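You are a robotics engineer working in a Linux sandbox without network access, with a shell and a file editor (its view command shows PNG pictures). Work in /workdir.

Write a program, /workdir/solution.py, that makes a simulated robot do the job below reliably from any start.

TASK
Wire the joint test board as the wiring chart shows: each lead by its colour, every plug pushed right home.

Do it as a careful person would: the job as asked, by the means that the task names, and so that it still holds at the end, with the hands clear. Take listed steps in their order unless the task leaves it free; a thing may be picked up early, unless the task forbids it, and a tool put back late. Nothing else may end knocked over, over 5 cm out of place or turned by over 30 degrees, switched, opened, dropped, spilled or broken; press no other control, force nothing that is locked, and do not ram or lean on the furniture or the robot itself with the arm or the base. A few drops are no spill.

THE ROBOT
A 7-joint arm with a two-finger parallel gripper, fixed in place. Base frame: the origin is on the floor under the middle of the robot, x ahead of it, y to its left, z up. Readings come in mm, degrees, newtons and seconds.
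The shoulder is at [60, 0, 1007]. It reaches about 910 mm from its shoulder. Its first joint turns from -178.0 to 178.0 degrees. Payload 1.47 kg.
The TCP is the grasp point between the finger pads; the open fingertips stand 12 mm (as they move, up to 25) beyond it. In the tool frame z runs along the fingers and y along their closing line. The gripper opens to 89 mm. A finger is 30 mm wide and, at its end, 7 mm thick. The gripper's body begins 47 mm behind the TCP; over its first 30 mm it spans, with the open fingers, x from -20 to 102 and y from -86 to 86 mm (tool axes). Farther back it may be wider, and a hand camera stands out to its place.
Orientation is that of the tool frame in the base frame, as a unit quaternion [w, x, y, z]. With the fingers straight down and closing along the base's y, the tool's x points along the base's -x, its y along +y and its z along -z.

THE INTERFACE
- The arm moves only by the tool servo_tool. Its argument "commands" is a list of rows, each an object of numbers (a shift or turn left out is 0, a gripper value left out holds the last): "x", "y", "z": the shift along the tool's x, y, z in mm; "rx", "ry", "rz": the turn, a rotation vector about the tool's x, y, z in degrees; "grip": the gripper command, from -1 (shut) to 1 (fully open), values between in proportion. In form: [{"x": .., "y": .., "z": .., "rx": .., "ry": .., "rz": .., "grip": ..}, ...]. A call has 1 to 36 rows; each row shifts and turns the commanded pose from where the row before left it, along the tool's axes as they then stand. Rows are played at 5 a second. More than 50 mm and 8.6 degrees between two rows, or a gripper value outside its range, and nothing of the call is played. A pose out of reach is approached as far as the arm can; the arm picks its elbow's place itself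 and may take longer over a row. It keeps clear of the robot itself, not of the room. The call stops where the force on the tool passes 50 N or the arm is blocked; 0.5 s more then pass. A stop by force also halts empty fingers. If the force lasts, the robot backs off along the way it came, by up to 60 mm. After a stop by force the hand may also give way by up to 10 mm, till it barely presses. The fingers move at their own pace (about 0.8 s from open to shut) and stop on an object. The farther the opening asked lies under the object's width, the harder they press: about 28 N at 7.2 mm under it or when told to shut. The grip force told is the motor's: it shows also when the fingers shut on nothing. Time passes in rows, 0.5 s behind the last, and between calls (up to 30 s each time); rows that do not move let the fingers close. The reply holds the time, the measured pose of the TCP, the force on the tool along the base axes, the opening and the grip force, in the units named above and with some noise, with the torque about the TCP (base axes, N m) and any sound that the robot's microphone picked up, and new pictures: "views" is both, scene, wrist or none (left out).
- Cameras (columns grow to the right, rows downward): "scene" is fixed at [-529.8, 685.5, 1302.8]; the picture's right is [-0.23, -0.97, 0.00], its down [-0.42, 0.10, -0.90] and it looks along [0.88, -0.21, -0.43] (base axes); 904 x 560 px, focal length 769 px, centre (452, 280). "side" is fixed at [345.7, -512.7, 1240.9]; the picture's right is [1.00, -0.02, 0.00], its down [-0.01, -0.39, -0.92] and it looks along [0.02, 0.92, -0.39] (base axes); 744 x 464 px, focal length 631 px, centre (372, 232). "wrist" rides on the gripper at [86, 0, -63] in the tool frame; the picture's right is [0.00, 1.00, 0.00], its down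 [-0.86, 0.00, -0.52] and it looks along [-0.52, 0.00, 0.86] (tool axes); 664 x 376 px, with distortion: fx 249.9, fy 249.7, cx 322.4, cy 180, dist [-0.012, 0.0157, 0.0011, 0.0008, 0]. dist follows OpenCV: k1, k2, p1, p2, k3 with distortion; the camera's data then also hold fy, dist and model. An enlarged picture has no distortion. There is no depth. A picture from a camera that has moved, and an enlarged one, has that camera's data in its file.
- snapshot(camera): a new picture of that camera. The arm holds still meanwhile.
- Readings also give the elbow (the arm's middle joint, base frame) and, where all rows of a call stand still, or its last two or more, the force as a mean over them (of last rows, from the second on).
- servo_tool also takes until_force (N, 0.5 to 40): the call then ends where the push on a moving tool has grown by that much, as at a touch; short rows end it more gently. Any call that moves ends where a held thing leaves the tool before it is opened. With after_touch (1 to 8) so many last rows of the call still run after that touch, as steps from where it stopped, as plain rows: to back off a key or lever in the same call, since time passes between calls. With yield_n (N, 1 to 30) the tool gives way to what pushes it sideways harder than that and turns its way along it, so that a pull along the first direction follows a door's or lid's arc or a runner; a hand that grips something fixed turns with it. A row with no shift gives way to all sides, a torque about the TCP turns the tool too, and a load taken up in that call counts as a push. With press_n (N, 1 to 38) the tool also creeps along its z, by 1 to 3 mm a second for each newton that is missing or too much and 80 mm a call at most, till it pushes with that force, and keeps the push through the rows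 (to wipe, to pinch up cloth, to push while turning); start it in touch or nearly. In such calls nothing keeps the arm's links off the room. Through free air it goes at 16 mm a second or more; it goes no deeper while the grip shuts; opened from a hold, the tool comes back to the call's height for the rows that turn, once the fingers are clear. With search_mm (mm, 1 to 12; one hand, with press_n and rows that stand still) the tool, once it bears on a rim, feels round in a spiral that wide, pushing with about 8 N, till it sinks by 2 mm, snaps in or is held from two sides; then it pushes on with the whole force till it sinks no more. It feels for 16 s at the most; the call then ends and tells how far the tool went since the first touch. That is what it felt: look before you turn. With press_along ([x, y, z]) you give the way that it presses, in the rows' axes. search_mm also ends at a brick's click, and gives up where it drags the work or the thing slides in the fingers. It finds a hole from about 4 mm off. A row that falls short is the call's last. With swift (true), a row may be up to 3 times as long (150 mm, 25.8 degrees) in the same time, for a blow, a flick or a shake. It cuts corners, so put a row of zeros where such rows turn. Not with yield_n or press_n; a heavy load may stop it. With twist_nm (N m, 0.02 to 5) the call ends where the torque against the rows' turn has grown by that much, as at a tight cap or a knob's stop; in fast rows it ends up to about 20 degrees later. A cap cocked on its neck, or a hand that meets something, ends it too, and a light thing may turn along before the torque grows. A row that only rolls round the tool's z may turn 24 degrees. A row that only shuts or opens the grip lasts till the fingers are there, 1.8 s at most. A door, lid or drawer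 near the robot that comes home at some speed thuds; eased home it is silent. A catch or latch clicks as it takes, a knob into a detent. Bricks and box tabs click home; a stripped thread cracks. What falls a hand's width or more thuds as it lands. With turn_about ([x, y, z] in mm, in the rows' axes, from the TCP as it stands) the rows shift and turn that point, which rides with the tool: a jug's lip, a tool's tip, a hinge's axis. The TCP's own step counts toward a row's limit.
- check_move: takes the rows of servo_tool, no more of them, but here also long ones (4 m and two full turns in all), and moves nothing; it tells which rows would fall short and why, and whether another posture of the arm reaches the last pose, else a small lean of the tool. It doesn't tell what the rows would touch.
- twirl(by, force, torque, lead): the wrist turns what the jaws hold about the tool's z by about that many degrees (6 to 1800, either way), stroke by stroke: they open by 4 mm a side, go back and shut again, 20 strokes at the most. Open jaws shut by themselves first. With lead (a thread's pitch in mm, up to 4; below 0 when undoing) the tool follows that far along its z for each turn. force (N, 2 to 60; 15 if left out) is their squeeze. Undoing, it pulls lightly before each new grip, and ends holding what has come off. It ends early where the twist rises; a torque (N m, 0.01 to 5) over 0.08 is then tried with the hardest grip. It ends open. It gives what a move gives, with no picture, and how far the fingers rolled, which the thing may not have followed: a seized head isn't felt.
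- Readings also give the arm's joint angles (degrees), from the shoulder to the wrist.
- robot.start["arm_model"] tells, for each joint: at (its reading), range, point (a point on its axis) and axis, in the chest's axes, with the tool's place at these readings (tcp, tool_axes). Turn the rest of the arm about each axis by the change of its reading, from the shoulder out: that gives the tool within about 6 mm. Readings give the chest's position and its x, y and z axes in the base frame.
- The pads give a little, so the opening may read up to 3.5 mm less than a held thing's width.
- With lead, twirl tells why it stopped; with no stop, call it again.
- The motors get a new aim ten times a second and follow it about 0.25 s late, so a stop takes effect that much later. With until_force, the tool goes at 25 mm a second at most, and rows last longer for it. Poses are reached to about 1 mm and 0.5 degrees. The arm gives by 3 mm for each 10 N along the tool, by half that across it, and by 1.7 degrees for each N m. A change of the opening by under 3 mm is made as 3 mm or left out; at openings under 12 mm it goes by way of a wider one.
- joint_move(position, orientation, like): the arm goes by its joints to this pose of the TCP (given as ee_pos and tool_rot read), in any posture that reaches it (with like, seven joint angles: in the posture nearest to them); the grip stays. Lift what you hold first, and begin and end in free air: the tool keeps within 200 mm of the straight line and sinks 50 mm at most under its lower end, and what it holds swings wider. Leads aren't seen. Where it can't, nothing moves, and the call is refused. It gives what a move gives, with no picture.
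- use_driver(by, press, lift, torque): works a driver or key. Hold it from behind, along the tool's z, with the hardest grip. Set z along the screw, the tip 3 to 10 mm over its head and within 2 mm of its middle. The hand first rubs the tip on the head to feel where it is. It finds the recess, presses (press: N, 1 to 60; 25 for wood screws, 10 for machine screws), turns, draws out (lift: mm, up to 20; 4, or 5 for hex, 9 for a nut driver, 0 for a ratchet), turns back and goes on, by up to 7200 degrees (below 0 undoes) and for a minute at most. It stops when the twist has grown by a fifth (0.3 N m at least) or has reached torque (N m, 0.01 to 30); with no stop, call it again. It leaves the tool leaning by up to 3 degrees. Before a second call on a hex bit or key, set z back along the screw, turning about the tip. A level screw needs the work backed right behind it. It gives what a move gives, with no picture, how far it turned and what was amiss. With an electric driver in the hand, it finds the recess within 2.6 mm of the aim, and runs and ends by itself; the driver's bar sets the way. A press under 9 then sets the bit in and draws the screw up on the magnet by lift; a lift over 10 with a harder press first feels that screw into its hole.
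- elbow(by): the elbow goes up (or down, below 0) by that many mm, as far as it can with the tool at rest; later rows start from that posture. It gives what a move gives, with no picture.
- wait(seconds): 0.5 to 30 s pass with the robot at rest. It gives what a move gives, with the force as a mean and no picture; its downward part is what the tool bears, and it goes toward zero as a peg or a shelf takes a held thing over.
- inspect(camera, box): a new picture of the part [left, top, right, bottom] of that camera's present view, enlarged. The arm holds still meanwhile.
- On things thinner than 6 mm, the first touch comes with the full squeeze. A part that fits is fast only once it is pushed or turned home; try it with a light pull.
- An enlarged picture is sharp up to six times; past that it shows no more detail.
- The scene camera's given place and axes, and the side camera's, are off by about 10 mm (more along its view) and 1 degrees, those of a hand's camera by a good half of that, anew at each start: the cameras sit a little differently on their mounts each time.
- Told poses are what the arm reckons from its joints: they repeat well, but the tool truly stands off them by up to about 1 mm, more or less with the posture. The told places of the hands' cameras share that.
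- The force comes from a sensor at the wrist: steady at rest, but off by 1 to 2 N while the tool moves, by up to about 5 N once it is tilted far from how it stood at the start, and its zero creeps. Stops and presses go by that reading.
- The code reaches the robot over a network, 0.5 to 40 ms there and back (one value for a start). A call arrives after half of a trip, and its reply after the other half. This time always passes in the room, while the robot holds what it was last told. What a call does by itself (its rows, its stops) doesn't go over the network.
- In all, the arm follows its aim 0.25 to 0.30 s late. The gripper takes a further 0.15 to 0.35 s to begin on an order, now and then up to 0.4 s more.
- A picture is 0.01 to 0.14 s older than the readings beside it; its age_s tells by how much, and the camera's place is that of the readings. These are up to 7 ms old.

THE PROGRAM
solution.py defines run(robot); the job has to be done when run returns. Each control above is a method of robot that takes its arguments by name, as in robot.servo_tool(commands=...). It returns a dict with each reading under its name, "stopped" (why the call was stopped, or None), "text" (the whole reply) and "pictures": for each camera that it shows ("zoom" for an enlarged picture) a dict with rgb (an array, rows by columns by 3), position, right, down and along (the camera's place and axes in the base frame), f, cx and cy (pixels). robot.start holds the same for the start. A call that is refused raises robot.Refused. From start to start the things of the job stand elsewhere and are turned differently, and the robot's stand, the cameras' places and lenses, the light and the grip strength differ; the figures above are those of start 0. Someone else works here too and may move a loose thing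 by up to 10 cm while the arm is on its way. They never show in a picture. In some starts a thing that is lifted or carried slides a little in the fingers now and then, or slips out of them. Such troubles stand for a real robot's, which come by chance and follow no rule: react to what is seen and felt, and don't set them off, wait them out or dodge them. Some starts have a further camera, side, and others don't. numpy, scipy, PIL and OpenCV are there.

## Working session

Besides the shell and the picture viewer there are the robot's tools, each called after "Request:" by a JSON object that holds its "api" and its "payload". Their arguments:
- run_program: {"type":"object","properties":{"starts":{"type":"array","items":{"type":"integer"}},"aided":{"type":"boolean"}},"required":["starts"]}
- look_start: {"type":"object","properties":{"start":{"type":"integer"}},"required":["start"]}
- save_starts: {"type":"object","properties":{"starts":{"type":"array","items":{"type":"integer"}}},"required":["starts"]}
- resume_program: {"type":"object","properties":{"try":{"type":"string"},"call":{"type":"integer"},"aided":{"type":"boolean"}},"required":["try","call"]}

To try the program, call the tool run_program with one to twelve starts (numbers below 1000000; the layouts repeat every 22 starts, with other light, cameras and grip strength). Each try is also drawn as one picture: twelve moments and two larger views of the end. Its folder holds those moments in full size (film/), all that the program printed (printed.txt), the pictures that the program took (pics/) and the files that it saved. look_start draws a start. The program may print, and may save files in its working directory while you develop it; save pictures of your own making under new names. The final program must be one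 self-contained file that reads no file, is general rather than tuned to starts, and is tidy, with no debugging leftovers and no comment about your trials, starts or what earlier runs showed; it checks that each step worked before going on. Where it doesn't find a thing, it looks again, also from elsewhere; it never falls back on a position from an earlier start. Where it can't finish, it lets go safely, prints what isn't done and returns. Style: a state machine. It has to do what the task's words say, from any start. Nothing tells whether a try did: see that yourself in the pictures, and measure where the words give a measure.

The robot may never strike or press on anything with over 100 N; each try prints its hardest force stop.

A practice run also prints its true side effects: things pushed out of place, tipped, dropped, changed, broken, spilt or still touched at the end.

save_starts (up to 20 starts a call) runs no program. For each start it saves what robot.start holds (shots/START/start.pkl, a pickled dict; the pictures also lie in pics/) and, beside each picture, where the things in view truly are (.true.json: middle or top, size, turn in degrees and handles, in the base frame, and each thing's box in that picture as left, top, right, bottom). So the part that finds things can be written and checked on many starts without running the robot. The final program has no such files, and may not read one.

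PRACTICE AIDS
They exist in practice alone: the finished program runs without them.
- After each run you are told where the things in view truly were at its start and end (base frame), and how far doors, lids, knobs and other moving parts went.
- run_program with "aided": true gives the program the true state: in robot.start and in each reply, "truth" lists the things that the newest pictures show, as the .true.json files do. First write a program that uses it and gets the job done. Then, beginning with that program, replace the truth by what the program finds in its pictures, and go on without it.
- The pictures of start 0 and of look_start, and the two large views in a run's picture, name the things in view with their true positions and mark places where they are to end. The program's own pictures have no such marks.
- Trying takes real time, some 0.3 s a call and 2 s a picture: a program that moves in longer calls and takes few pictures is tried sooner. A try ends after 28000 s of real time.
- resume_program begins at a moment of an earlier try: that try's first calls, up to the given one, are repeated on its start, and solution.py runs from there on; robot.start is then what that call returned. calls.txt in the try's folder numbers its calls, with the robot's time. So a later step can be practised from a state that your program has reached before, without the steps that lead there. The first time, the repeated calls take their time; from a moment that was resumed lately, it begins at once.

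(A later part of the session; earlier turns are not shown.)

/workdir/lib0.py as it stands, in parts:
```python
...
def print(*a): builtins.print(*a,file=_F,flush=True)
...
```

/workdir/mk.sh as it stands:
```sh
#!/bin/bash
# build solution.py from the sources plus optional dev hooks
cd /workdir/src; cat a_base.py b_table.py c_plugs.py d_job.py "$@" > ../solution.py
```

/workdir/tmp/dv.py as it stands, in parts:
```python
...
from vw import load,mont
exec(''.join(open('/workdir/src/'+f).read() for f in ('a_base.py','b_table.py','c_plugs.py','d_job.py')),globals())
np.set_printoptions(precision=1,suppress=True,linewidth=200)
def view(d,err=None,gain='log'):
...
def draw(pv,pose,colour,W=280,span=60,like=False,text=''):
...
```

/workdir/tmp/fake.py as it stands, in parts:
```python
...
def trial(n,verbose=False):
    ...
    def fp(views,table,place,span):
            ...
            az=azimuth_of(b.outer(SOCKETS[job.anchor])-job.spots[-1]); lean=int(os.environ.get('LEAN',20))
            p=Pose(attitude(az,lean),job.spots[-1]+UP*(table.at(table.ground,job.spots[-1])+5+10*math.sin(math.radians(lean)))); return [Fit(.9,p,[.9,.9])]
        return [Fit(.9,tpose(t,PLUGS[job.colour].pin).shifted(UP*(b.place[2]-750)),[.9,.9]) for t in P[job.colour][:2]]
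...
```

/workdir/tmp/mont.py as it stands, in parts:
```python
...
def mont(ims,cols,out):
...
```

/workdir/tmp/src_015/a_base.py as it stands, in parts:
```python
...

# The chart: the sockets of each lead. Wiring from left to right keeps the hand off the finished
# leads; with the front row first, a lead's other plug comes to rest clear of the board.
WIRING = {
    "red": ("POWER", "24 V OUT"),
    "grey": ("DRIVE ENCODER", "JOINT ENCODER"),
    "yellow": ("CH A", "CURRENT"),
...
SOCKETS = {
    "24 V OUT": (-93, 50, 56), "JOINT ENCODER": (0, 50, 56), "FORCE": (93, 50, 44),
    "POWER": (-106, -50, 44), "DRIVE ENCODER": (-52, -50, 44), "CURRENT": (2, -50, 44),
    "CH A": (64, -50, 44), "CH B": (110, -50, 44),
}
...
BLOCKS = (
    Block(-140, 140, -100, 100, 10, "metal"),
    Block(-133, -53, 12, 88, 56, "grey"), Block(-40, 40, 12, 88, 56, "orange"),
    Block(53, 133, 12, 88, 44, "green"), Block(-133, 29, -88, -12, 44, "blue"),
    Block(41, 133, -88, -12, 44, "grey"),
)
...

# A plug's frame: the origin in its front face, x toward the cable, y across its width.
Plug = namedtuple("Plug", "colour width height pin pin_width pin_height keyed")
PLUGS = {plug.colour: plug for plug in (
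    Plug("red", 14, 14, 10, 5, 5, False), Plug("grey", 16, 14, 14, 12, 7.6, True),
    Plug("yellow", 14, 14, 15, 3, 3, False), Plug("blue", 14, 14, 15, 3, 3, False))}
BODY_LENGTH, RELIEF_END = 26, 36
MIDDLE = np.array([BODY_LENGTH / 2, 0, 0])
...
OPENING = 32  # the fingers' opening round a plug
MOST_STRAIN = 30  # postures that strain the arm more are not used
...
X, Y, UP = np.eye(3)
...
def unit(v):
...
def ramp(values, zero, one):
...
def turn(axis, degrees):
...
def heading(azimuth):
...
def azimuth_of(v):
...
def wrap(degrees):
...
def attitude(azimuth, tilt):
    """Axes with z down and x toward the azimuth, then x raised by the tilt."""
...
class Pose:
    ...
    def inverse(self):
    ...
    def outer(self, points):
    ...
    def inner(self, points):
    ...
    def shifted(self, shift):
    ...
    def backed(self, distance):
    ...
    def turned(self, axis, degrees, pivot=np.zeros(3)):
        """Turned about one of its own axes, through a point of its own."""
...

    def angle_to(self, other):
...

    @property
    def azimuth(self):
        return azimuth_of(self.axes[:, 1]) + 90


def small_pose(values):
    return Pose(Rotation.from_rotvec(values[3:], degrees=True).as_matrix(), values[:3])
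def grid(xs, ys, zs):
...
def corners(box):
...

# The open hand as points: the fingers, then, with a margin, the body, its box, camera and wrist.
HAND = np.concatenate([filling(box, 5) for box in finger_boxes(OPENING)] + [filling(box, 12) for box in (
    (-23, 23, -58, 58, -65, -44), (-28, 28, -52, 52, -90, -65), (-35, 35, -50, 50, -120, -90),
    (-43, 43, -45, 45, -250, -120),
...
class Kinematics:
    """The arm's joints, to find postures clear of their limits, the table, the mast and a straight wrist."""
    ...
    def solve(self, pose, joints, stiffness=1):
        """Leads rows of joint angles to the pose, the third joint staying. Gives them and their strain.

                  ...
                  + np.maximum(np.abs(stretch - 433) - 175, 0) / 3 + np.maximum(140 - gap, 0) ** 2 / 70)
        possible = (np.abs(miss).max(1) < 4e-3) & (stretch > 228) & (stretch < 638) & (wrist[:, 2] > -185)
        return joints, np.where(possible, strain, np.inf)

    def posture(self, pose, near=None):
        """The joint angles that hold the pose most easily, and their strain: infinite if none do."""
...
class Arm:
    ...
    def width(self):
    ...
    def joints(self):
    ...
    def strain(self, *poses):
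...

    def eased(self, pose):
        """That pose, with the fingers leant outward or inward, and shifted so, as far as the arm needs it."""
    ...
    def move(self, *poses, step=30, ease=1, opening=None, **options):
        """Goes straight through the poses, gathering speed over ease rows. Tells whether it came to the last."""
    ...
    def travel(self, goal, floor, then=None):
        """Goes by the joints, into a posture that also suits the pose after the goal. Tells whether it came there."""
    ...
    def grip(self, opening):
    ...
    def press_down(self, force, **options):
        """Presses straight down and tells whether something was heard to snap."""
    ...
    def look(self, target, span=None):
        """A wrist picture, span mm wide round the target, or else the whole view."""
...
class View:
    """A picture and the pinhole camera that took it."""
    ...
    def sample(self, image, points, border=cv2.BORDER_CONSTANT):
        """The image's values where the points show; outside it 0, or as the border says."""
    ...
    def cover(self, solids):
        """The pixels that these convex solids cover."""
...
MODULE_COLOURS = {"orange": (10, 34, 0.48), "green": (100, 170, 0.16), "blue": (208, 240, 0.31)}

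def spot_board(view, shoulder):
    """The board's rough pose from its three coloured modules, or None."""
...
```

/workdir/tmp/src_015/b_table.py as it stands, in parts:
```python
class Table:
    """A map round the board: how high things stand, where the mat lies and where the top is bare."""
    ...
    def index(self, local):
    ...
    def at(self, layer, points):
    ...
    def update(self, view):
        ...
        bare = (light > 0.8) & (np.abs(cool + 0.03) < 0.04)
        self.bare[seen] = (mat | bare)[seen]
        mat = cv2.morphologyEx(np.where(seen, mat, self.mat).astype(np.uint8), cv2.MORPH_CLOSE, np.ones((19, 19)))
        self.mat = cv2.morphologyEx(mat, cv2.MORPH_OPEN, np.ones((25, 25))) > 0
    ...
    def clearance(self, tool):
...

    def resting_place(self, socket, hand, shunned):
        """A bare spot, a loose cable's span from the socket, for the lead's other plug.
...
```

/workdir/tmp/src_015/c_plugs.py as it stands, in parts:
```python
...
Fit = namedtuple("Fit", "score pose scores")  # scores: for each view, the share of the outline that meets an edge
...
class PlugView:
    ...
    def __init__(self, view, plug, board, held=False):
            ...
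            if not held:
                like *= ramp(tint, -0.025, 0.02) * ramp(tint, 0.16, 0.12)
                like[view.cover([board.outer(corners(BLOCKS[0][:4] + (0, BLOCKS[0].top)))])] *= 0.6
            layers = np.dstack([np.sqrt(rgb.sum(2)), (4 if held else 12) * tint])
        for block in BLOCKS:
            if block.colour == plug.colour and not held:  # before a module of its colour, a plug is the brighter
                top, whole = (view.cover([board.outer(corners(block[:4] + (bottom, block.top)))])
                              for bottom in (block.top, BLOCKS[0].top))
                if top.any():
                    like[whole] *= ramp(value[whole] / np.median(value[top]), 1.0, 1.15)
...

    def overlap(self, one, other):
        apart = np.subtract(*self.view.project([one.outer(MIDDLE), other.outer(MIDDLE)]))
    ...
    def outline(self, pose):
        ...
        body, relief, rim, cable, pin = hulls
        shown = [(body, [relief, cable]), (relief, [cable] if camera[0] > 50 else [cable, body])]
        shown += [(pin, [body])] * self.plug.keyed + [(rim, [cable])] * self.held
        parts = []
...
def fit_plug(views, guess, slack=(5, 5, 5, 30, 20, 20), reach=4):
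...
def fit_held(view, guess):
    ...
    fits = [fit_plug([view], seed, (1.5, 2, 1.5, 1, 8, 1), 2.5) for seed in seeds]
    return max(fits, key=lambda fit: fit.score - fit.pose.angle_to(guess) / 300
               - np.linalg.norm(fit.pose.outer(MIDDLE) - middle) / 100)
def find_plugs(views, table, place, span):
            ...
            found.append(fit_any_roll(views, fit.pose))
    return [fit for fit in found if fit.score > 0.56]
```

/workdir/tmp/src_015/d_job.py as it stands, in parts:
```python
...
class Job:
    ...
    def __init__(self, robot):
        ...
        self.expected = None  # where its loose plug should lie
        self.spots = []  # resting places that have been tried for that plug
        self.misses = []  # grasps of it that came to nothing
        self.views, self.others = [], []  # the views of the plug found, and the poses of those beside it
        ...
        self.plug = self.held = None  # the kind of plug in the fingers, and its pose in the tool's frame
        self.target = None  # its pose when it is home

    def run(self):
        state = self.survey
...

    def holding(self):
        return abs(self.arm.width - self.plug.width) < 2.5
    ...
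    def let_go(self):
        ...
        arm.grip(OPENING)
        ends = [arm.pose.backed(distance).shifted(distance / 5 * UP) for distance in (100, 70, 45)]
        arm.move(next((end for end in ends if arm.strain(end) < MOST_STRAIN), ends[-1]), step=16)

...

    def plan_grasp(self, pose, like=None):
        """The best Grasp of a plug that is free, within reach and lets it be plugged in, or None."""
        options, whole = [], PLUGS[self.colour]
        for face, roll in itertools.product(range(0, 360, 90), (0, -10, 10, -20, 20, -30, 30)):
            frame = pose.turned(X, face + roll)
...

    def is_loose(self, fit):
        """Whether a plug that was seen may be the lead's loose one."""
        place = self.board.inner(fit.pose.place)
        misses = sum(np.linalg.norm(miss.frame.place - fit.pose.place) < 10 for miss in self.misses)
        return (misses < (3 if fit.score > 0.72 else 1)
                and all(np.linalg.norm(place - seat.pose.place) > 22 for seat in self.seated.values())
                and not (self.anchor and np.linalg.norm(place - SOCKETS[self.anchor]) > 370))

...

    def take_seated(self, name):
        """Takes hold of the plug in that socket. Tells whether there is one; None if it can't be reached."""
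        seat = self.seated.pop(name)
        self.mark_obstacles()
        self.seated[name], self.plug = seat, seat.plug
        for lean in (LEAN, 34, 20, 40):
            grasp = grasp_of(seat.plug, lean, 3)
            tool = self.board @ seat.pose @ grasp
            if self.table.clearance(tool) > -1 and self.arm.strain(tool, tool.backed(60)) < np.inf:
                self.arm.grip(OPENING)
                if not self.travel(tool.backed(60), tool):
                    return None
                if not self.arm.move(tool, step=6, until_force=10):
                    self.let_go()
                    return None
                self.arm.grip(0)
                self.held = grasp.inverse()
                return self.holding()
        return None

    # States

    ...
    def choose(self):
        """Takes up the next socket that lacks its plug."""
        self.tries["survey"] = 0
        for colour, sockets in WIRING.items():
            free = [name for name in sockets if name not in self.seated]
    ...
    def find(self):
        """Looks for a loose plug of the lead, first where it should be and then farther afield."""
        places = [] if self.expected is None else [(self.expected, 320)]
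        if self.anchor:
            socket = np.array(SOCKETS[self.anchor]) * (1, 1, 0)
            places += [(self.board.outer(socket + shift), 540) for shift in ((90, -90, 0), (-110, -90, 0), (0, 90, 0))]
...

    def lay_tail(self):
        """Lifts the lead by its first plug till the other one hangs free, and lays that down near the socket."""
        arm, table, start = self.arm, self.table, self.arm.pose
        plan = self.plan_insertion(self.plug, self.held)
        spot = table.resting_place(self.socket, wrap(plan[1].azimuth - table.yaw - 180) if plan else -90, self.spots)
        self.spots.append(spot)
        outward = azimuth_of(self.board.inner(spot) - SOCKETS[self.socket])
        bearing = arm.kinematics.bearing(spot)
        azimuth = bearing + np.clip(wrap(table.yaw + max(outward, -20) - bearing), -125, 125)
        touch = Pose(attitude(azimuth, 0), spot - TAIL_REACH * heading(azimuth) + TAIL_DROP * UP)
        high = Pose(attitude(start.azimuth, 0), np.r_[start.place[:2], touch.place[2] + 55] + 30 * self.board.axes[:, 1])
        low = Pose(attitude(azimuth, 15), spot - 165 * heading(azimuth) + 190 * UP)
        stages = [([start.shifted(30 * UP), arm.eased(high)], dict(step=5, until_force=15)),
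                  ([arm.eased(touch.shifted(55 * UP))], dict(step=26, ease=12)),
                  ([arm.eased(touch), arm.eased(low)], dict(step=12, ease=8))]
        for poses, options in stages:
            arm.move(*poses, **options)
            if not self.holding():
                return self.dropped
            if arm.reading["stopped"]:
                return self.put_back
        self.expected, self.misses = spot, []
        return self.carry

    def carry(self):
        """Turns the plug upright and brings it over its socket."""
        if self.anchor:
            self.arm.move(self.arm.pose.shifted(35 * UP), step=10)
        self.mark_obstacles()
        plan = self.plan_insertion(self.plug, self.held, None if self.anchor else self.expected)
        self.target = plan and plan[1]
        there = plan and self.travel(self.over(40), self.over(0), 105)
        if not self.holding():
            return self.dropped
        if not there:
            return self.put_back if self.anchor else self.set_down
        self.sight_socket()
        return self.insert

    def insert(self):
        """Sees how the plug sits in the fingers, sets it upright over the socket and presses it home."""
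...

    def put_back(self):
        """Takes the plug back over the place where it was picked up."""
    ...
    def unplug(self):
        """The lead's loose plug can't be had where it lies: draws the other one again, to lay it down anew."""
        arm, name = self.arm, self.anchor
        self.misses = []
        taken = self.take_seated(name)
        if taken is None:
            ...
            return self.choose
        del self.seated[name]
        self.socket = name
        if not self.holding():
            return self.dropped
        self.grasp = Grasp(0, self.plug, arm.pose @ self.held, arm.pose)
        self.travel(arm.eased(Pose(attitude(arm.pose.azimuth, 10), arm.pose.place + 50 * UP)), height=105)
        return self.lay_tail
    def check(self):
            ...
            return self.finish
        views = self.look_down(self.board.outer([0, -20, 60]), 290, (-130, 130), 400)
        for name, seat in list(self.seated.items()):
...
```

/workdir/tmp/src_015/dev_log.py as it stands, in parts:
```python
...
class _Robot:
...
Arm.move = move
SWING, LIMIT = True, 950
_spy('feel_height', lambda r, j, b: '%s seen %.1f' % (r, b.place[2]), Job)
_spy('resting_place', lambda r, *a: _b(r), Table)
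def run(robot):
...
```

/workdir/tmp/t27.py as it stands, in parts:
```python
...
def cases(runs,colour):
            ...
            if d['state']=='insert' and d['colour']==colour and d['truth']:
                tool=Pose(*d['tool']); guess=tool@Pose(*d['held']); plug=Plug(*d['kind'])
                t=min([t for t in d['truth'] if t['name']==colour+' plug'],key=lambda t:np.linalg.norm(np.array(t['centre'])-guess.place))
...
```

View /workdir/tmp/m1.png

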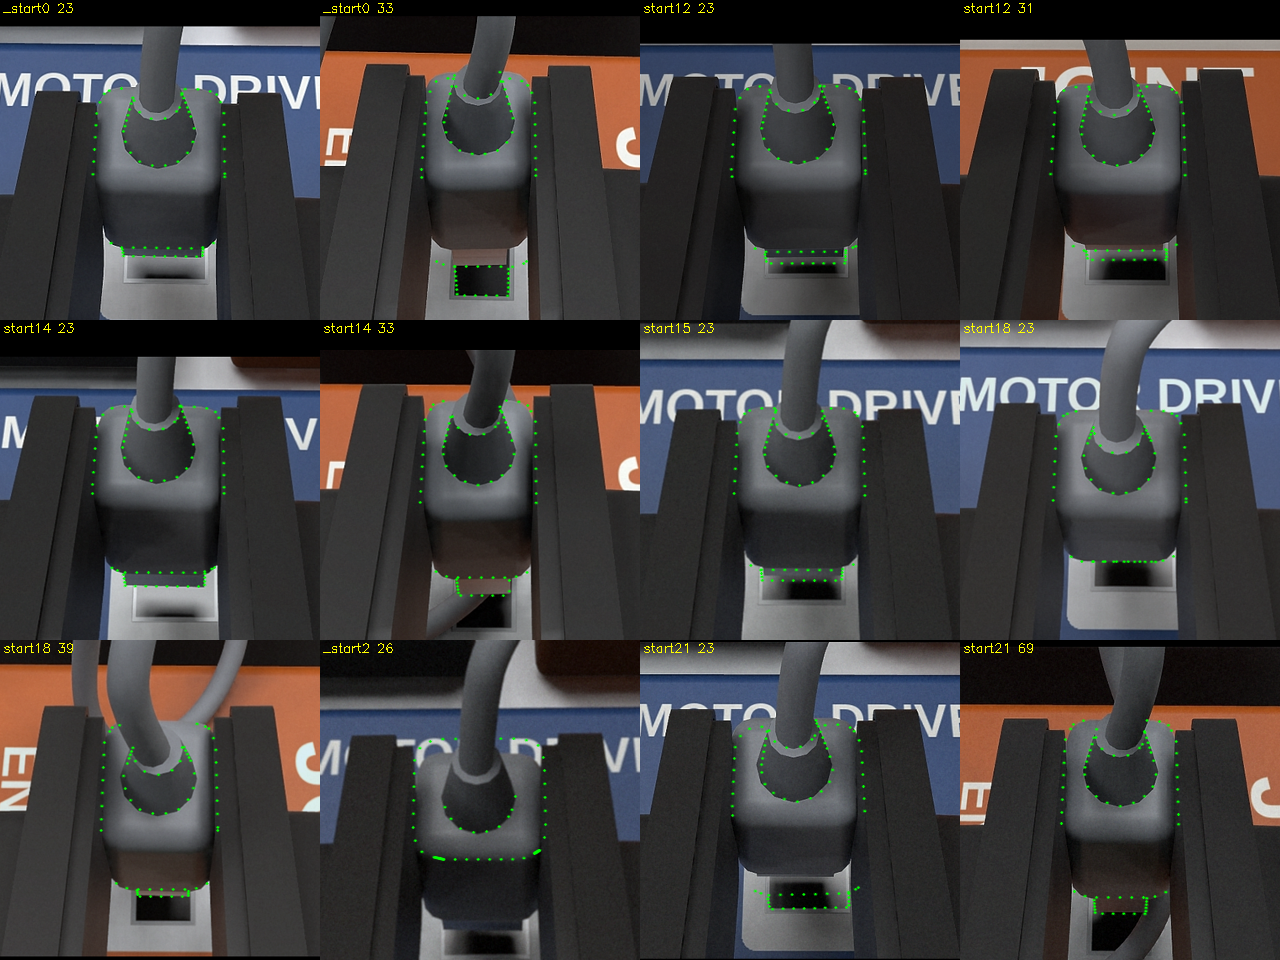

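```bash
cd /workdir && python3 - <<'E'
import re
def sub(path, old, new, count=1):
    s=open(path).read(); assert s.count(old)>=1, (path, old[:60]); assert count!=1 or s.count(old)==1, (path,'many',old[:60]); open(path,'w').write(s.replace(old,new))
A,B,C,D,L=['src/'+f for f in ('a_base.py','b_table.py','c_plugs.py','d_job.py','dev_log.py')]
sub(A,'''# The chart: the sockets of each lead. Wiring from left to right keeps the hand off the finished
# leads; with the front row first, a lead's other plug comes to rest clear of the board.''',
'''# The chart: the sockets of each lead. Wiring from left to right keeps the hand off the finished
# leads. From the first socket of each, the lead's other plug comes to rest clear of the board.''')
sub(A,'"grey": ("DRIVE ENCODER", "JOINT ENCODER"),','"grey": ("JOINT ENCODER", "DRIVE ENCODER"),')
sub(A,'''# A plug's frame: the origin in its front face, x toward the cable, y across its width.
Plug = namedtuple("Plug", "colour width height pin pin_width pin_height keyed")
PLUGS = {plug.colour: plug for plug in (
    Plug("red", 14, 14, 10, 5, 5, False), Plug("grey", 16, 14, 14, 12, 7.6, True),
    Plug("yellow", 14, 14, 15, 3, 3, False), Plug("blue", 14, 14, 15, 3, 3, False))}''',
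'''# A plug's frame: the origin in its front face, x toward the cable, y across its width.
# span: how far from its plugged-in twin a plug comes to rest.
Plug = namedtuple("Plug", "colour width height pin pin_width pin_height keyed span")
PLUGS = {plug.colour: plug for plug in (
    Plug("red", 14, 14, 10, 5, 5, False, 160), Plug("grey", 16, 14, 14, 12, 7.6, True, 220),
    Plug("yellow", 14, 14, 15, 3, 3, False, 160), Plug("blue", 14, 14, 15, 3, 3, False, 160))}''')
sub(A,'''        possible = (np.abs(miss).max(1) < 4e-3) & (stretch > 228) & (stretch < 638) & (wrist[:, 2] > -185)
''','''        possible = ((np.abs(miss).max(1) < 4e-3) & (stretch > 228) & (stretch < 638) & (wrist[:, 2] > -185)
                    & (gap > 95))
''')
sub(B,'''        self.bare[seen] = (mat | bare)[seen]
''','''        self.bare |= seen & (mat | bare)
''')
s=open(B).read(); i=s.index('    def resting_place')
open(B,'w').write(s[:i]+'''    def cramp(self):
        """A layer that tells how badly a plug would lie at each place: near the board, an edge or other things."""
        from_board = ndimage.distance_transform_edt(self.blocks == 0) * self.CELL
        free = cv2.morphologyEx((self.bare | (from_board < 25)).astype(np.uint8), cv2.MORPH_CLOSE, np.ones((15, 15)))
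        room = ndimage.distance_transform_edt(free) * self.CELL
        return (np.maximum(45 - room, 0) ** 2 + np.maximum(55 - from_board, 0) ** 2) / 20 + 500 * (room == 0)
''')
sub(C,'''        shown = [(body, [relief, cable]), (relief, [cable] if camera[0] > 50 else [cable, body])]
''','''        shown = [(body, [relief, cable] + [pin] * (self.plug.keyed and self.held)),
                 (relief, [cable] if camera[0] > 50 else [cable, body])]
''')
sub(C,'fit.pose.angle_to(guess) / 300','fit.pose.angle_to(guess) / 180')

sub(D,'''        self.spots = []  # resting places that have been tried for that plug
''','''        self.spots = []  # resting places that have been tried for that plug
''')
sub(D,'''    def plan_grasp(self, pose, like=None):
        """The best Grasp of a plug that is free, within reach and lets it be plugged in, or None."""
        options, whole = [], PLUGS[self.colour]
        for face, roll in itertools.product(range(0, 360, 90), (0, -10, 10, -20, 20, -30, 30)):''',
'''    def plan_grasp(self, pose, like=None, rolls=(0, -10, 10, -20, 20, -30, 30)):
        """The best Grasp of a plug that is free, within reach and lets it be plugged in, or None."""
        options, whole = [], PLUGS[self.colour]
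        for face, roll in itertools.product(range(0, 360, 90), rolls):''')
sub(D,'''    def is_loose(self, fit):
        """Whether a plug that was seen may be the lead's loose one."""
        place = self.board.inner(fit.pose.place)
        misses = sum(np.linalg.norm(miss.frame.place - fit.pose.place) < 10 for miss in self.misses)
        return (misses < (3 if fit.score > 0.72 else 1)
                and all(np.linalg.norm(place - seat.pose.place) > 22 for seat in self.seated.values())
''','''    def resting_place(self):
        """A place for the lead's other plug: bare, off the board, within reach and out of the hand's way."""
        table, cramp, span = self.table, self.table.cramp(), self.plug.span
        socket = self.board.outer(np.multiply(SOCKETS[self.socket], (1, 1, 0)))
        plan = self.plan_insertion(self.plug, self.held)
        hand = wrap(plan[1].azimuth + 180 - table.yaw) if plan else -90
        options = []
        for bearing in range(-68, 33, 4):
            way = heading(table.yaw + bearing)
            pick = Pose(attitude(table.yaw + bearing + 180, 12), socket + (span - 40) * way + 30 * UP)
            cost = 0.1 * abs(bearing) + 0.4 * max(55 - abs(bearing - hand), 0) + min(self.arm.strain(pick), 60) / 2
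            for farther in (0, 15, 30, 45):
                spot = socket + (span + farther) * way
                tried = sum(max(30 - np.linalg.norm(spot - other), 0) for other in self.spots)
                room = table.at(cramp, spot) + 0.5 * table.at(cramp, spot - 25 * way)
                options.append((cost + room + 0.4 * farther + 0.5 * tried, spot))
        return min(options, key=lambda option: option[0])[1]

    def is_loose(self, fit):
        """Whether a plug that was seen may be the lead's loose one."""
        place = self.board.inner(fit.pose.outer(MIDDLE))
        misses = sum(np.linalg.norm(miss.frame.place - fit.pose.place) < 10 for miss in self.misses)
        return (misses < (3 if fit.score > 0.72 else 1)
                and all(np.linalg.norm(place - seat.pose.outer(MIDDLE)) > 22 for seat in self.seated.values())
''')
s=open(D).read(); i=s.index('    def take_seated'); j=s.index('    # States')
open(D,'w').write(s[:i]+'''    def take_seated(self, name):
        """Takes hold of the plug in that socket. Tells whether there is one; None if it can't be reached."""
        seat = self.seated.pop(name)
        self.mark_obstacles()
        self.seated[name], self.colour, self.socket, self.misses = seat, seat.plug.colour, name, []
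        pose = (self.board @ seat.pose).turned(X, 0 if seat.plug == PLUGS[self.colour] else 90)
        self.grasp = grasp = self.plan_grasp(pose, rolls=[0])
        self.arm.grip(OPENING)
        if not (grasp and self.travel(grasp.tool.backed(50), grasp.tool)):
            return None
        if not self.arm.move(grasp.tool, step=6, until_force=10):
            self.let_go()
            return None
        self.arm.grip(0)
        self.plug, self.held = grasp.plug, grasp.tool.inverse() @ grasp.frame
        return self.holding()

'''+s[j:])
sub(D,'''        """Looks for a loose plug of the lead, first where it should be and then farther afield."""
''','''        """Looks for a loose plug of the lead, first where it should be and then farther afield."""
        if self.anchor and len(self.misses) >= 3:
            return self.unplug
''')
s=open(D).read(); i=s.index('    def lay_tail'); j=s.index('    def put_back')
open(D,'w').write(s[:i]+'''    def lay_tail(self):
        """Lifts the lead by its first plug till the other one hangs free, and lays that down near the socket."""
        arm, table, start, span = self.arm, self.table, self.arm.pose, self.plug.span
        spot = self.resting_place()
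        self.spots.append(spot)
        outward = azimuth_of(self.board.inner(spot) - SOCKETS[self.socket])
        bearing = arm.kinematics.bearing(spot)
        azimuth = bearing + np.clip(wrap(table.yaw + max(outward, -20) - bearing), -125, 125)
        high = Pose(attitude(start.azimuth, 0), np.r_[start.place[:2], table.top + TAIL_DROP + 55])
        above, *arc = (arm.eased(Pose(attitude(azimuth, tilt), spot - back * heading(azimuth) + height * UP))
                       for tilt, back, height in ((0, TAIL_REACH, TAIL_DROP + 55), (0, TAIL_REACH, TAIL_DROP),
                                                  (7, 0.7 * span, TAIL_DROP + 0.7 * span - 180), (15, span + 5, 190)))
        stages = [([start.shifted(30 * UP), arm.eased(high.shifted(30 * self.board.axes[:, 1]))],
                   dict(step=5, until_force=15)),
                  ([above], dict(step=26, ease=12)), (arc, dict(step=12, ease=8))]
        for poses, options in stages:
            arm.move(*poses, **options)
            if not self.holding():
                return self.dropped
            if arm.reading["stopped"]:
                return self.put_back
        self.expected, self.misses = spot, []
        return self.carry

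    def carry(self):
        """Turns the plug upright and brings it to its socket; a second plug from the hand's side, off its cable."""
        arm = self.arm
        if self.anchor:
            arm.move(arm.pose.shifted(35 * UP), step=10)
        self.mark_obstacles()
        plan = self.plan_insertion(self.plug, self.held, None if self.anchor else self.expected)
        there = False
        if plan:
            self.target = plan[1]
            stops = [self.over(50).shifted(-back * self.ahead) for back in ((60, 30, 0) if self.anchor else (0,))]
            stop = next((stop for stop in stops if arm.strain(stop) < MOST_STRAIN), stops[-1])
            there = self.travel(stop, self.over(0), 105)
        if not self.holding():
            return self.dropped
        if not there:
            return self.put_back if self.anchor else self.set_down
        self.sight_socket()
        return self.insert

    def insert(self):
        """Sees how the plug sits in the fingers, sets it upright over the socket and presses it home."""
        arm, aside = self.arm, 26 * self.plug.keyed * self.board.axes[:, 0]  # a flat pin shows best over a plain top
        arm.move(self.over(20).shifted(aside), step=5, until_force=10)
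        guess = arm.pose @ self.held
        fit = fit_held(PlugView(arm.look(guess.outer(MIDDLE), 76), self.plug, self.board, held=True), guess)
        if fit.score > 0.5:
            self.held = arm.pose.inverse() @ fit.pose
        way = [self.over(12), self.over(3)]
        if self.presses:  # a cable may lie on the socket: the pin sweeps it away
            sweep = turn(UP, (0, 0, 90, -90)[self.presses]) @ self.ahead
            way = [self.over(height).shifted(shift * sweep) for height, shift in ((14, -15), (2, -15), (2, 12), (2, 0))]
        fits = self.holding() and self.table.clearance(self.over(-self.plug.pin)) > -4
        if fits and arm.move(*way, step=4, until_force=10):
            snapped = arm.press_down(23, search_mm=4)
            if not snapped and self.holding() and arm.pose.place[2] < self.over(-3).place[2]:
                snapped = arm.press_down(30)
            if snapped:
                self.seated[self.socket] = Seat(self.plug, self.board.inverse() @ self.target)
                self.misses = []
                self.let_go()
                return self.choose
        arm.move(arm.pose.shifted(20 * UP), step=5)
        self.presses += 1
        if not self.holding():
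            return self.dropped
        if fits and self.presses < 4:
            return self.carry
        return self.put_back if self.anchor else self.set_down

'''+s[j:])
sub(D,'''        self.target = None  # its pose when it is home
''','''        self.target = None  # its pose when it is home
        self.presses = 0  # how often it has failed to go home
''')
sub(D,'''    def holding(self):''','''    @property
    def ahead(self):
        """The level direction in which the fingers point at the socket."""
        return unit(self.over(0).axes[:, 2] * (1, 1, 0))

    def holding(self):''')
sub(D,'''        self.tries["survey"] = 0
        for colour''','''        self.tries["survey"] = self.presses = 0
        for colour''')
sub(D,'''        arm, name = self.arm, self.anchor
        self.misses = []
        taken''','''        arm, name = self.arm, self.anchor
        taken''')
sub(D,'''        del self.seated[name]
        self.socket = name
        if not self.holding():
            return self.dropped
        self.grasp = Grasp(0, self.plug, arm.pose @ self.held, arm.pose)
''','''        del self.seated[name]
        if not self.holding():
            return self.dropped
''')
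sub(L,"_spy('resting_place', lambda r, *a: _b(r), Table)","_spy('resting_place', lambda r, *a: _b(r), Job)")
sub(L,"SWING, LIMIT = True, 950","SWING, LIMIT = False, 1000")
E
sed -i "s/guess=tool@Pose(\*d\['held'\]); plug=Plug(\*d\['kind'\])/guess=tool@Pose(*d['held']); plug=Plug(*(d['kind']+(0,))[:8])/" tmp/t27.py; cd tmp; python3 t27.py | cut -c1-110
```

```text
_start0 23 16 fit 0.86 th 26/28 tilt fit 3 true 2 centre err [-1.6 -0.4 -0. ] guess err [-2.   0.1 -0.5]
_start0 33 14 fit 0.79 th 23/24 tilt fit 0 true 1 centre err [0.5 0.9 0.3] guess err [ 1.1  0.5 -1.2]
start12 23 16 fit 0.83 th 24/28 tilt fit 4 true 3 centre err [-1.   0.2 -0.7] guess err [-0.8  0.4 -1.3]
start12 31 16 fit 0.85 th 24/28 tilt fit 4 true 2 centre err [-1.2 -0.3 -0.5] guess err [-1.1 -0.1 -0.9]
start14 23 16 fit 0.89 th 23/24 tilt fit 1 true 1 centre err [-0.7 -0.7  1.6] guess err [-0.9  0.5  0.9]
start14 33 14 fit 0.81 th 24/24 tilt fit 0 true 1 centre err [ 1.4 -0.3  0.1] guess err [ 1.9  0.2 -0.6]
start15 23 16 fit 0.82 th 23/28 tilt fit 5 true 3 centre err [-0.2  0.6  0.9] guess err [-0.2 -0.  -0.6]
start18 23 16 fit 0.81 th 28/28 tilt fit 1 true 0 centre err [-1.6  2.1 -1. ] guess err [-1.5  3.  -2.3]
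start18 39 14 fit 0.79 th 27/28 tilt fit 1 true 1 centre err [-3.  -0.1 -1.1] guess err [-3.1  0.6 -2. ]
_start2 26 16 fit 0.84 th 21/24 tilt fit 3 true 2 centre err [ 1.2  0.5 -0.2] guess err [ 2.1  0.1 -1. ]
start21 23 16 fit 0.78 th 26/28 tilt fit 1 true 1 centre err [-0.3 -1.7  0.5] guess err [-0.2  0.2 -1. ]
start21 69 14 fit 0.79 th 24/24 tilt fit 0 true 0 centre err [ 0.6 -0.5  0.3] guess err [ 1.3 -0.2 -0.9]
_start3 31 16 fit 0.88 th 24/28 tilt fit 4 true 3 centre err [-0.1 -1.3  0.4] guess err [-0.3 -0.2 -0.9]
_start3 37 16 fit 0.84 th 26/28 tilt fit 2 true 2 centre err [ 0.2 -2.1  0.2] guess err [ 0.8 -0.5  0.1]
{'name': 'grey plug', 'centre': [295.0, 607.0, 844.0], 'size': [16.0, 14.0, 50.0], 'yaw': -45.0, 'tilt': 2, 'f
```

```bash
cd /workdir/tmp && cat > t29.py <<'E'
from dv import *
import glob
def rough(pv,pose):
    pts=pose.outer(grid(np.arange(4,23,1.),[0],[0])[:,0,0][None]+np.array([-3,0,3])[:,None,None]*unit(np.cross(X,pose.inner(pv.view.pose.place))))
    v=np.log(pv.view.sample(pv.view.rgb,pts).sum(-1)+10)
    return np.median(np.abs(np.diff(v,axis=1))), np.abs(np.diff(v,axis=1)).mean()
def pairs(run,colour):
    L=load(run); F=[d for d in L if d['state']=='find' and d['colour']==colour]
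    for a,b in zip(F,F[1:]):
        if b['n']==a['n']+1 and np.allclose(a['target'],b['target']) and a['span']==b['span'] and not a.get('used'):
            b['used']=1; yield a,b,L
def table_of(L,board,upto):
    t=Table(board)
    for d in L[:upto+1]:
        if d['state'] in('map_table','find'): t.update(view(d))
    return t
if __name__=='__main__':
  for run in sys.argv[1:]:
    t=None
    for k,(a,b,L) in enumerate(pairs(run,'grey')):
        if k>9: break
        board=Pose(*a['board']); t=t or table_of(L,board,b['n'])
        pv=[PlugView(view(d),PLUGS['grey'],board) for d in (a,b)]
        T=[np.array(x['centre']) for d in (a,b) for x in d['truth'] if x['name']=='grey plug']
        out=[]
        for f in find_plugs(pv,t,a['target'],a['span']):
            e=min([np.linalg.norm(f.pose.outer([11,0,0])-c) for c in T]+[999])
            r=np.mean([rough(p,f.pose) for p in pv],0)
            out.append('%s%.2f r%.0f/%.0f'%('T' if e<12 else 'F',f.score,r[0]*1000,r[1]*1000))
        print(run[-2:],' '.join(out),end=' | ')
    print()
E
(python3 t29.py 015_start2 015_start0 015_start3 015_start12 > f1.txt &  python3 t29.py 015_start21 015_start14 015_start18 > f2.txt; wait); cat f1.txt f2.txt
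```

```text
t2 T0.83 r10/12 T0.79 r14/16 F0.67 r58/91 | t2 T0.88 r15/16 T0.80 r11/16 | t2 T0.93 r15/23 | t2 T0.74 r14/26 F0.69 r80/104 F0.64 r67/98 | t2 T0.80 r10/15 F0.61 r62/116 | t2 F0.61 r86/118 T0.62 r22/70 | t2 T0.79 r12/15 F0.73 r64/98 | t2 T0.85 r12/19 F0.67 r55/83 | t2 T0.79 r15/27 | t2 T0.80 r13/16 F0.62 r55/109 | 
t0 T0.93 r7/9 T0.87 r7/10 | t0 T0.88 r7/14 | t0 T0.92 r7/15 | 
t3 T0.84 r4/5 T0.83 r5/7 | t3 T0.89 r6/16 | 
12 T0.89 r5/7 T0.66 r8/15 | 12  | 12 T0.90 r7/9 F0.57 r6/9 | 
21 T0.92 r10/11 T0.89 r11/15 | 21 T0.87 r14/18 | 21 F0.62 r43/128 | 21 T0.75 r14/46 | 21 F0.63 r61/86 | 21 T0.80 r10/13 | 21 T0.81 r12/23 | 21 F0.57 r21/43 | 21  | 21 T0.86 r14/23 | 
14 T0.83 r7/8 T0.84 r8/10 | 14 T0.82 r8/16 | 14 T0.82 r6/10 | 14 T0.90 r7/15 | 14 T0.89 r8/16 | 14 T0.89 r8/16 | 14 T0.88 r8/18 | 14  | 14  | 14  | 
18 T0.84 r6/9 T0.82 r6/7 | 18  | 18  | 18  | 18  | 18 T0.73 r6/7 | 
```

```bash
cd /workdir && python3 - <<'E'
def sub(path, old, new):
    s=open(path).read(); assert s.count(old)==1, (path, old[:60]); open(path,'w').write(s.replace(old,new))
C='src/c_plugs.py'
sub(C,'''    def overlap(self, one, other):''','''    def roughness(self, pose):
        """How much the light changes from mm to mm along the body: little on a plug, much on lettering."""
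        across = unit(np.cross(X, pose.inner(self.view.pose.place)))
        lines = np.outer(np.arange(4, BODY_LENGTH - 3), X) + np.multiply.outer([[-3], [0], [3]], across)
        return np.median(np.abs(np.diff(np.log(self.view.sample(self.view.rgb, pose.outer(lines)).sum(-1) + 10))))

    def overlap(self, one, other):''')
sub(C,'''    return [fit for fit in found if fit.score > 0.56]''','''    return [fit for fit in found if fit.score > 0.56 and np.mean([view.roughness(fit.pose) for view in views]) < 0.033]''')
E
cat > tmp/t30.py <<'E'
from dv import *
ims=[]
for run in sys.argv[1:]:
    L=[d for d in load(run) if d['state']=='check'][:2]
    if len(L)<2: continue
    board=Pose(*L[0]['board']); vs=[view(d) for d in L]; out=[]
    for name,(kind,pose) in L[0]['seated'].items():
        plug=Plug(*(kind+(0,))[:8]); home=board@Pose(*pose)
        pv=[PlugView(v,plug._replace(keyed=False),board) for v in vs]
        fits=[fit_plug(pv, home.shifted(rise * UP), (3, 1.5, 1.5, 10, 3, 3), 3) for rise in (0, 5)]
        out.append('%s '%plug.colour[0]+'/'.join('%.2f@%.0f'%(f.score,f.pose.place[2]-home.place[2]) for f in fits))
        f=best_fit(fits)
        if not(f.score>.45 and f.pose.place[2]<home.place[2]+2.5):
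            ims+=[draw(p,f.pose,None,W=200,span=70,text=run[-3:]+name) for p in pv]
    print(run[-3:],' | '.join(out))
if ims: mont(ims,6,'/workdir/tmp/m1.png')
E
cd tmp; python3 t30.py 015_start0 015_start3 015_start12 015_start2 015_start15
```

```text
rt0 r 0.92@-0/0.92@0 | r 0.86@0/0.86@1 | g 0.57@-0/0.57@1 | g 0.33@-7/0.27@-1 | y 0.92@-0/0.92@0 | y 0.92@-0/0.92@0 | b 0.81@-0/0.81@1 | b 0.84@1/0.83@2
rt3 r 0.94@-0/0.94@0 | r 0.65@1/0.65@1 | g 0.41@-7/0.35@1 | g 0.40@-4/0.32@1 | y 0.89@0/0.89@1 | y 0.90@0/0.89@1 | b 0.92@-0/0.92@0 | b 0.82@1/0.82@2
t12 r 0.68@1/0.65@5 | r 0.00@0/0.00@5 | g 0.64@-0/0.65@1 | g 0.35@-3/0.39@1 | y 0.92@0/0.92@1 | y 0.91@0/0.92@1 | b 0.66@1/0.66@1 | b 0.91@0/0.92@1
rt2 r 0.89@0/0.88@1 | r 0.90@0/0.90@1 | y 0.89@0/0.89@1 | y 0.81@1/0.81@1 | b 0.86@-0/0.86@1 | b 0.67@-1/0.68@0
t15 r 0.92@0/0.92@1 | r 0.91@0/0.91@1 | g 0.51@-2/0.53@1 | y 0.91@0/0.91@1 | y 0.88@0/0.88@1 | b 0.78@-1/0.78@0 | b 0.79@-0/0.79@0
```

View /workdir/tmp/m1.png

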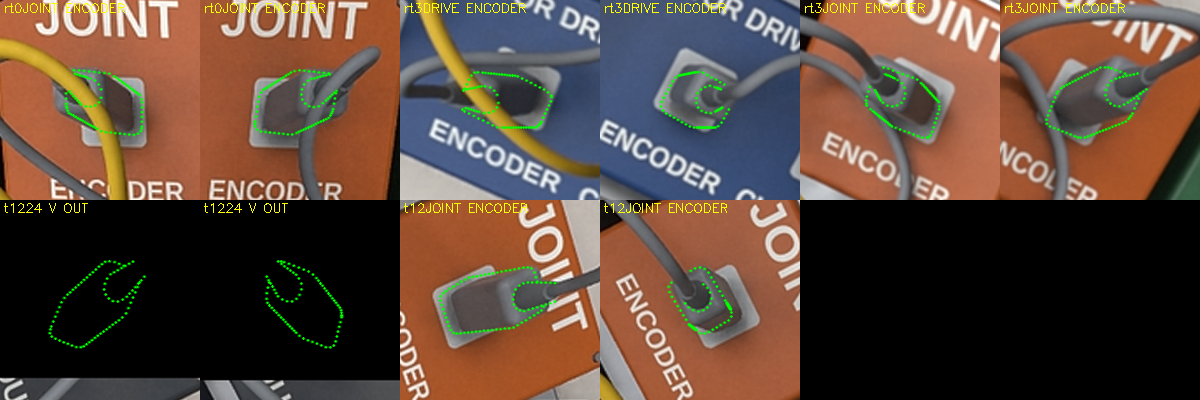

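```bash
cd /workdir && cat > tmp/ed.py <<'E'
A,B,C,D,L=['/workdir/src/'+f for f in ('a_base.py','b_table.py','c_plugs.py','d_job.py','dev_log.py')]
def sub(path, old, new):
    s=open(path).read(); assert s.count(old)==1, (path, s.count(old), old[:60]); open(path,'w').write(s.replace(old,new))
def span(path, a, b, new):
    s=open(path).read(); i=s.index(a); j=s.index(b,i) if b else len(s); open(path,'w').write(s[:i]+new+s[j:])
E
cd tmp; python3 - <<'E'
from ed import *
sub(C,'''                like *= ramp(tint, -0.025, 0.02) * ramp(tint, 0.16, 0.12)
                like[view.cover([board.outer(corners(BLOCKS[0][:4] + (0, BLOCKS[0].top)))])] *= 0.6
''','''                cool = ramp(tint, -0.025, 0.02) * ramp(tint, 0.16, 0.12)
                cool[view.cover([block_corners(board, BLOCKS[0], 0)])] *= 0.6
                cool[view.cover([block_corners(board, block) for block in BLOCKS if block.colour in MODULE_COLOURS])] = 1
                like *= cool
''')
sub(C,'''                top, whole = (view.cover([board.outer(corners(block[:4] + (bottom, block.top)))])
                              for bottom in (block.top, BLOCKS[0].top))
''','''                top, whole = (view.cover([block_corners(board, block, bottom)]) for bottom in (None, BLOCKS[0].top))
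''')
sub(A,'''def spot_board(view, shoulder):''','''def block_corners(board, block, bottom=None):
    """The corners of a block's top, or of all of it down to that height."""
    return board.outer(corners(block[:4] + (block.top if bottom is None else bottom, block.top)))


def spot_board(view, shoulder):''')
sub(D,'self.look_down(self.board.outer([0, -20, 60]), 290, (-130, 130), 400)','self.look_down(self.board.outer([0, 0, 60]), 290, (-130, 130), 480)')
E
python3 t30.py 015_start0 015_start3 015_start12  015_start15
python3 - <<'E'
from ed import *
sub('/workdir/tmp/fake.py',"p=Pose(attitude(az,lean),job.spots[-1]+UP*(table.at(table.ground,job.spots[-1])+5+10*math.sin(math.radians(lean)))); return [Fit(.9,p,[.9,.9])]",
"grey=job.colour=='grey'; lean*=not grey; p=Pose(attitude(az,lean),job.spots[-1]+heading(az)*(14 if grey else 25)+UP*(table.at(table.ground,job.spots[-1])+(8 if grey else 6)+10*math.sin(math.radians(lean)))).turned(X,90*grey); return [Fit(.9,p,[.9,.9])]")
E
(python3 fake.py v 0 2 3 14 18 > f1.txt 2>&1 & python3 fake.py v 15 19 21 12 9 > f2.txt 2>&1; wait); cat f1.txt f2.txt | cut -c1-420
```

```text
rt0 r 0.92@-0/0.92@0 | r 0.86@0/0.86@1 | g 0.65@-0/0.65@1 | g 0.59@-2/0.59@-1 | y 0.92@-0/0.92@0 | y 0.92@-0/0.92@0 | b 0.81@-0/0.81@1 | b 0.84@1/0.83@2
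rt3 r 0.94@-0/0.94@0 | r 0.65@1/0.65@1 | g 0.48@-3/0.45@2 | g 0.59@0/0.71@1 | y 0.89@0/0.89@1 | y 0.90@0/0.89@1 | b 0.92@-0/0.92@0 | b 0.82@1/0.82@2
t12 r 0.68@1/0.65@5 | r 0.00@0/0.00@5 | g 0.72@0/0.69@1 | g 0.69@-1/0.68@0 | y 0.92@0/0.92@1 | y 0.91@0/0.92@1 | b 0.66@1/0.66@1 | b 0.91@0/0.92@1
t15 r 0.92@0/0.92@1 | r 0.91@0/0.91@1 | g 0.64@-0/0.62@1 | y 0.91@0/0.91@1 | y 0.88@0/0.88@1 | b 0.78@-1/0.78@0 | b 0.79@-0/0.79@0
0 yaw -24 r 570 t 407 legs 101 cpu 12 r g5 th28 spot[   1 -169] sw-15 J6=44 | r g1 th28 sw45 J6=42 | g g7 th28 spot[220  50] sw0 J6=35 | g g22 th20 sw-90 J6=111 | y g5 th28 spot[221 -17] sw45 J6=54 | y g2 th28 sw-15 J6=34 | b g5 th28 spot[250  83] sw45 J6=53 | b g1 th28 sw30 J6=51
     insert servo strain inf jump 3 J[112.  -8.   0. 153. -96.  51. 140.]
     find leg strain inf d 9 J[112. -14.   0. 139. -59.  57.  94.]
     insert servo strain inf jump 16 J[   2.  -20.   75.  143. -173.   17.  173.]
     find leg strain inf d 25 J[   7.  -45.   75.  146. -155.   21.  173.]
2 yaw -46 r 680 t 401 legs 97 cpu 12 r g13 th20 spot[  17 -153] sw-15 J6=59 | r g6 th28 sw45 J6=31 | g g8 th28 spot[220  50] sw0 J6=25 | g g27 th20 sw90 J6=75 | y g10 th24 spot[224 -50] sw-15 J6=46 | y g0 th28 sw0 J6=37 | b g22 th11 spot[250  83] sw45 J6=56 | b g0 th28 sw-15 J6=43
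3 yaw -43 r 658 t 398 legs 95 cpu 11 r g5 th28 spot[  17 -153] sw-15 J6=54 | r g6 th28 sw45 J6=30 | g g5 th28 spot[220  50] sw0 J6=28 | g g27 th20 sw90 J6=73 | y g5 th28 spot[224 -50] sw-15 J6=44 | y g0 th28 sw0 J6=39 | b g8 th28 spot[250  83] sw45 J6=36 | b g0 th28 sw-15 J6=45
Traceback (most recent call last):
  File "/workdir/tmp/fake.py", line 72, in <module>
    for n in sys.argv[2:]: trial(int(n),sys.argv[1]=='v')
                           ~~~~~^^^^^^^^^^^^^^^^^^^^^^^^^
  File "/workdir/tmp/fake.py", line 39, in trial
    mat=[t for t in T if t['name']=='kitting board'][0]; M=Pose(turn(UP,mat['yaw']),mat['centre'])
        ~~~~~~~~~~~~~~~~~~~~~~~~~~~~~~~~~~~~~~~~~~~~^^^
IndexError: list index out of range
15 yaw -45 r 524 t 406 legs 103 cpu 12 r g5 th28 spot[   9 -161] sw-15 J6=71 | r g2 th28 sw-60 J6=102 | g g4 th28 spot[220  50] sw0 J6=38 | g g15 th28 sw90 J6=63 | y g5 th28 spot[224 -50] sw-15 J6=55 | y g1 th28 sw0 J6=52 | b g6 th28 spot[239 115] sw60 J6=49 | b g3 th28 sw-15 J6=54
     insert servo strain inf jump 2 J[102.  17.  25. 124. -72.  78. 139.]
     find leg strain inf d 36 J[102.  15.  25. 110. -57.  89. 103.]
     find leg strain inf d 40 J[122.  11.   0. 104. -33.  94.  63.]
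     find leg strain inf d 21 J[123.  47. -25.  65. -38.  91. 138.]
     insert servo strain inf jump 3 J[111.  -9.   0. 157. -81.  62. 143.]
Traceback (most recent call last):
  File "/workdir/tmp/fake.py", line 72, in <module>
    for n in sys.argv[2:]: trial(int(n),sys.argv[1]=='v')
                           ~~~~~^^^^^^^^^^^^^^^^^^^^^^^^^
  File "/workdir/tmp/fake.py", line 39, in trial
    mat=[t for t in T if t['name']=='kitting board'][0]; M=Pose(turn(UP,mat['yaw']),mat['centre'])
        ~~~~~~~~~~~~~~~~~~~~~~~~~~~~~~~~~~~~~~~~~~~~^^^
IndexError: list index out of range
```

```bash
cd /workdir/tmp && python3 - <<'E'
from ed import *
sub(A,'''    (-23, 23, -58, 58, -65, -44), (-28''','''    (-12, 12, -12, 12, -44, -20), (-23, 23, -58, 58, -65, -44), (-28''')
sub(A,'''# The open hand as points: the fingers, then, with a margin, the body, its box, camera and wrist.''','''# The open hand as points: the fingers, then the gap between their links and, with a margin, the
# body, its box, the camera and the wrist.''')
sub(A,'''    def eased(self, pose):''','''    def suits(self, pose):
        """Whether the arm holds that pose easily in the posture that it has now."""
        return self.kinematics.solve(pose, self.joints[None])[1][0] < MOST_STRAIN + 10

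    def eased(self, pose):''')
sub(D,'''        ends = [arm.pose.backed(distance).shifted(distance / 5 * UP) for distance in (100, 70, 45)]
        arm.move(next((end for end in ends if arm.strain(end) < MOST_STRAIN), ends[-1]), step=16)''',
'''        ends = [arm.pose.backed(distance).shifted(distance / 5 * UP) for distance in (100, 80, 60, 45)]
        arm.move(next(filter(arm.suits, ends), ends[-1]), step=16)''')
sub('/workdir/tmp/fake.py',"mat=[t for t in T if t['name']=='kitting board'][0]; M=Pose(turn(UP,mat['yaw']),mat['centre'])",
"ps=[t for t in T if t['name'].endswith('plug')]; g=min(ps,key=lambda t:b.inner(np.array(t['centre']))[0]); M=Pose(turn(UP,g['yaw']),g['centre']); M=M.shifted(M.axes@[165,55,0])")
E
cat > t31.py <<'E'
from dv import *
for i in range(22):
    s=pickle.load(open(f'/workdir/shots/{i}/start.pkl','rb')); k=Kinematics(s); b=spot_board(View(s['pictures']['scene']),k.shoulder)
    if b is None: print(i,'none'); continue
    out=[]
    for name,sw in (('DRIVE ENCODER',90),('DRIVE ENCODER',0),('JOINT ENCODER',0),('JOINT ENCODER',90)):
        o=[]
        for lean in (20,28,34):
            tool=b@Pose(attitude(90+sw,90),SOCKETS[name])@grasp_of(PLUGS['grey'],lean,1.5)
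            o.append('%.0f'%max(k.posture(p)[1] for p in (tool,tool.shifted(60*UP))))
        out.append(name[0]+str(sw)+':'+'/'.join(o))
    print(i,'yaw %.0f r %.0f'%(azimuth_of(b.axes[:,0]),np.hypot(*(b.place-k.shoulder)[:2])),*out)
E
python3 t31.py
```

```text
0 yaw -24 r 526 D90:0/0/0 D0:12/6/5 J0:15/7/7 J90:0/0/0
1 yaw -40 r 624 D90:0/0/0 D0:1/0/0 J0:0/0/1 J90:0/0/0
2 yaw -46 r 631 D90:0/0/0 D0:2/0/0 J0:1/1/2 J90:0/0/0
3 yaw -43 r 614 D90:0/0/0 D0:2/0/0 J0:1/0/2 J90:0/0/0
4 yaw -64 r 613 D90:0/0/0 D0:2/1/0 J0:0/0/0 J90:0/0/0
5 yaw -41 r 547 D90:0/0/0 D0:4/1/0 J0:3/1/3 J90:0/0/0
6 yaw -40 r 587 D90:0/0/0 D0:3/1/0 J0:2/1/4 J90:0/0/0
7 yaw -59 r 545 D90:0/0/0 D0:2/0/0 J0:2/0/0 J90:0/0/0
8 yaw -35 r 642 D90:0/0/0 D0:3/2/3 J0:2/4/4 J90:5/3/1
9 yaw -59 r 555 D90:0/0/0 D0:0/0/0 J0:0/0/0 J90:0/0/0
10 yaw -40 r 620 D90:0/0/0 D0:4/2/3 J0:2/4/5 J90:0/0/0
11 yaw -34 r 582 D90:0/0/0 D0:18/8/8 J0:13/7/6 J90:1/0/0
12 yaw -70 r 589 D90:3/1/3 D0:2/2/2 J0:1/0/0 J90:1/0/0
13 yaw -46 r 567 D90:0/0/0 D0:2/1/0 J0:1/0/0 J90:0/0/0
14 yaw -47 r 645 D90:0/0/0 D0:0/0/0 J0:0/1/2 J90:0/0/0
15 yaw -45 r 487 D90:3/0/0 D0:10/12/5 J0:3/0/0 J90:0/0/0
16 yaw -30 r 582 D90:0/0/0 D0:14/6/7 J0:12/7/6 J90:0/0/0
17 yaw -49 r 580 D90:0/0/0 D0:2/0/0 J0:2/0/2 J90:0/0/0
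18 yaw -36 r 677 D90:0/0/0 D0:2/0/2 J0:2/3/4 J90:9/8/7
19 yaw -42 r 648 D90:0/0/0 D0:0/0/0 J0:0/0/2 J90:0/0/0
20 yaw -64 r 611 D90:0/0/0 D0:0/0/0 J0:0/0/0 J90:0/0/0
21 yaw -59 r 685 D90:0/0/0 D0:0/0/0 J0:0/0/0 J90:0/0/0
```

```bash
cd /workdir && ./mk.sh dev_log.py && cd tmp && (SEED=1 N=0 python3 smoke.py & SEED=2 N=3 python3 smoke.py; wait) 2>&1 | tail -8 | cut -c1-400
```

```text
t 571.299999999993 survey:None@26 dropped:grey@182 check:yellow@523 check:grey@542 check:grey@566
t 1006.0000000000257 survey:None@27 dropped:yellow@306 check:yellow@550 check:red@573 check:None@593 put_back:grey@614 set_down:grey@621 survey:grey@638 put_back:grey@659 set_down:grey@665 survey:grey@682 put_back:grey@707 set_down:grey@714 survey:grey@731 unplug:grey@753 put_back:grey@813 set_down:grey@820 survey:grey@837 put_back:grey@855 set_down:grey@862 survey:grey@879 put_back:grey@898 set_d
```

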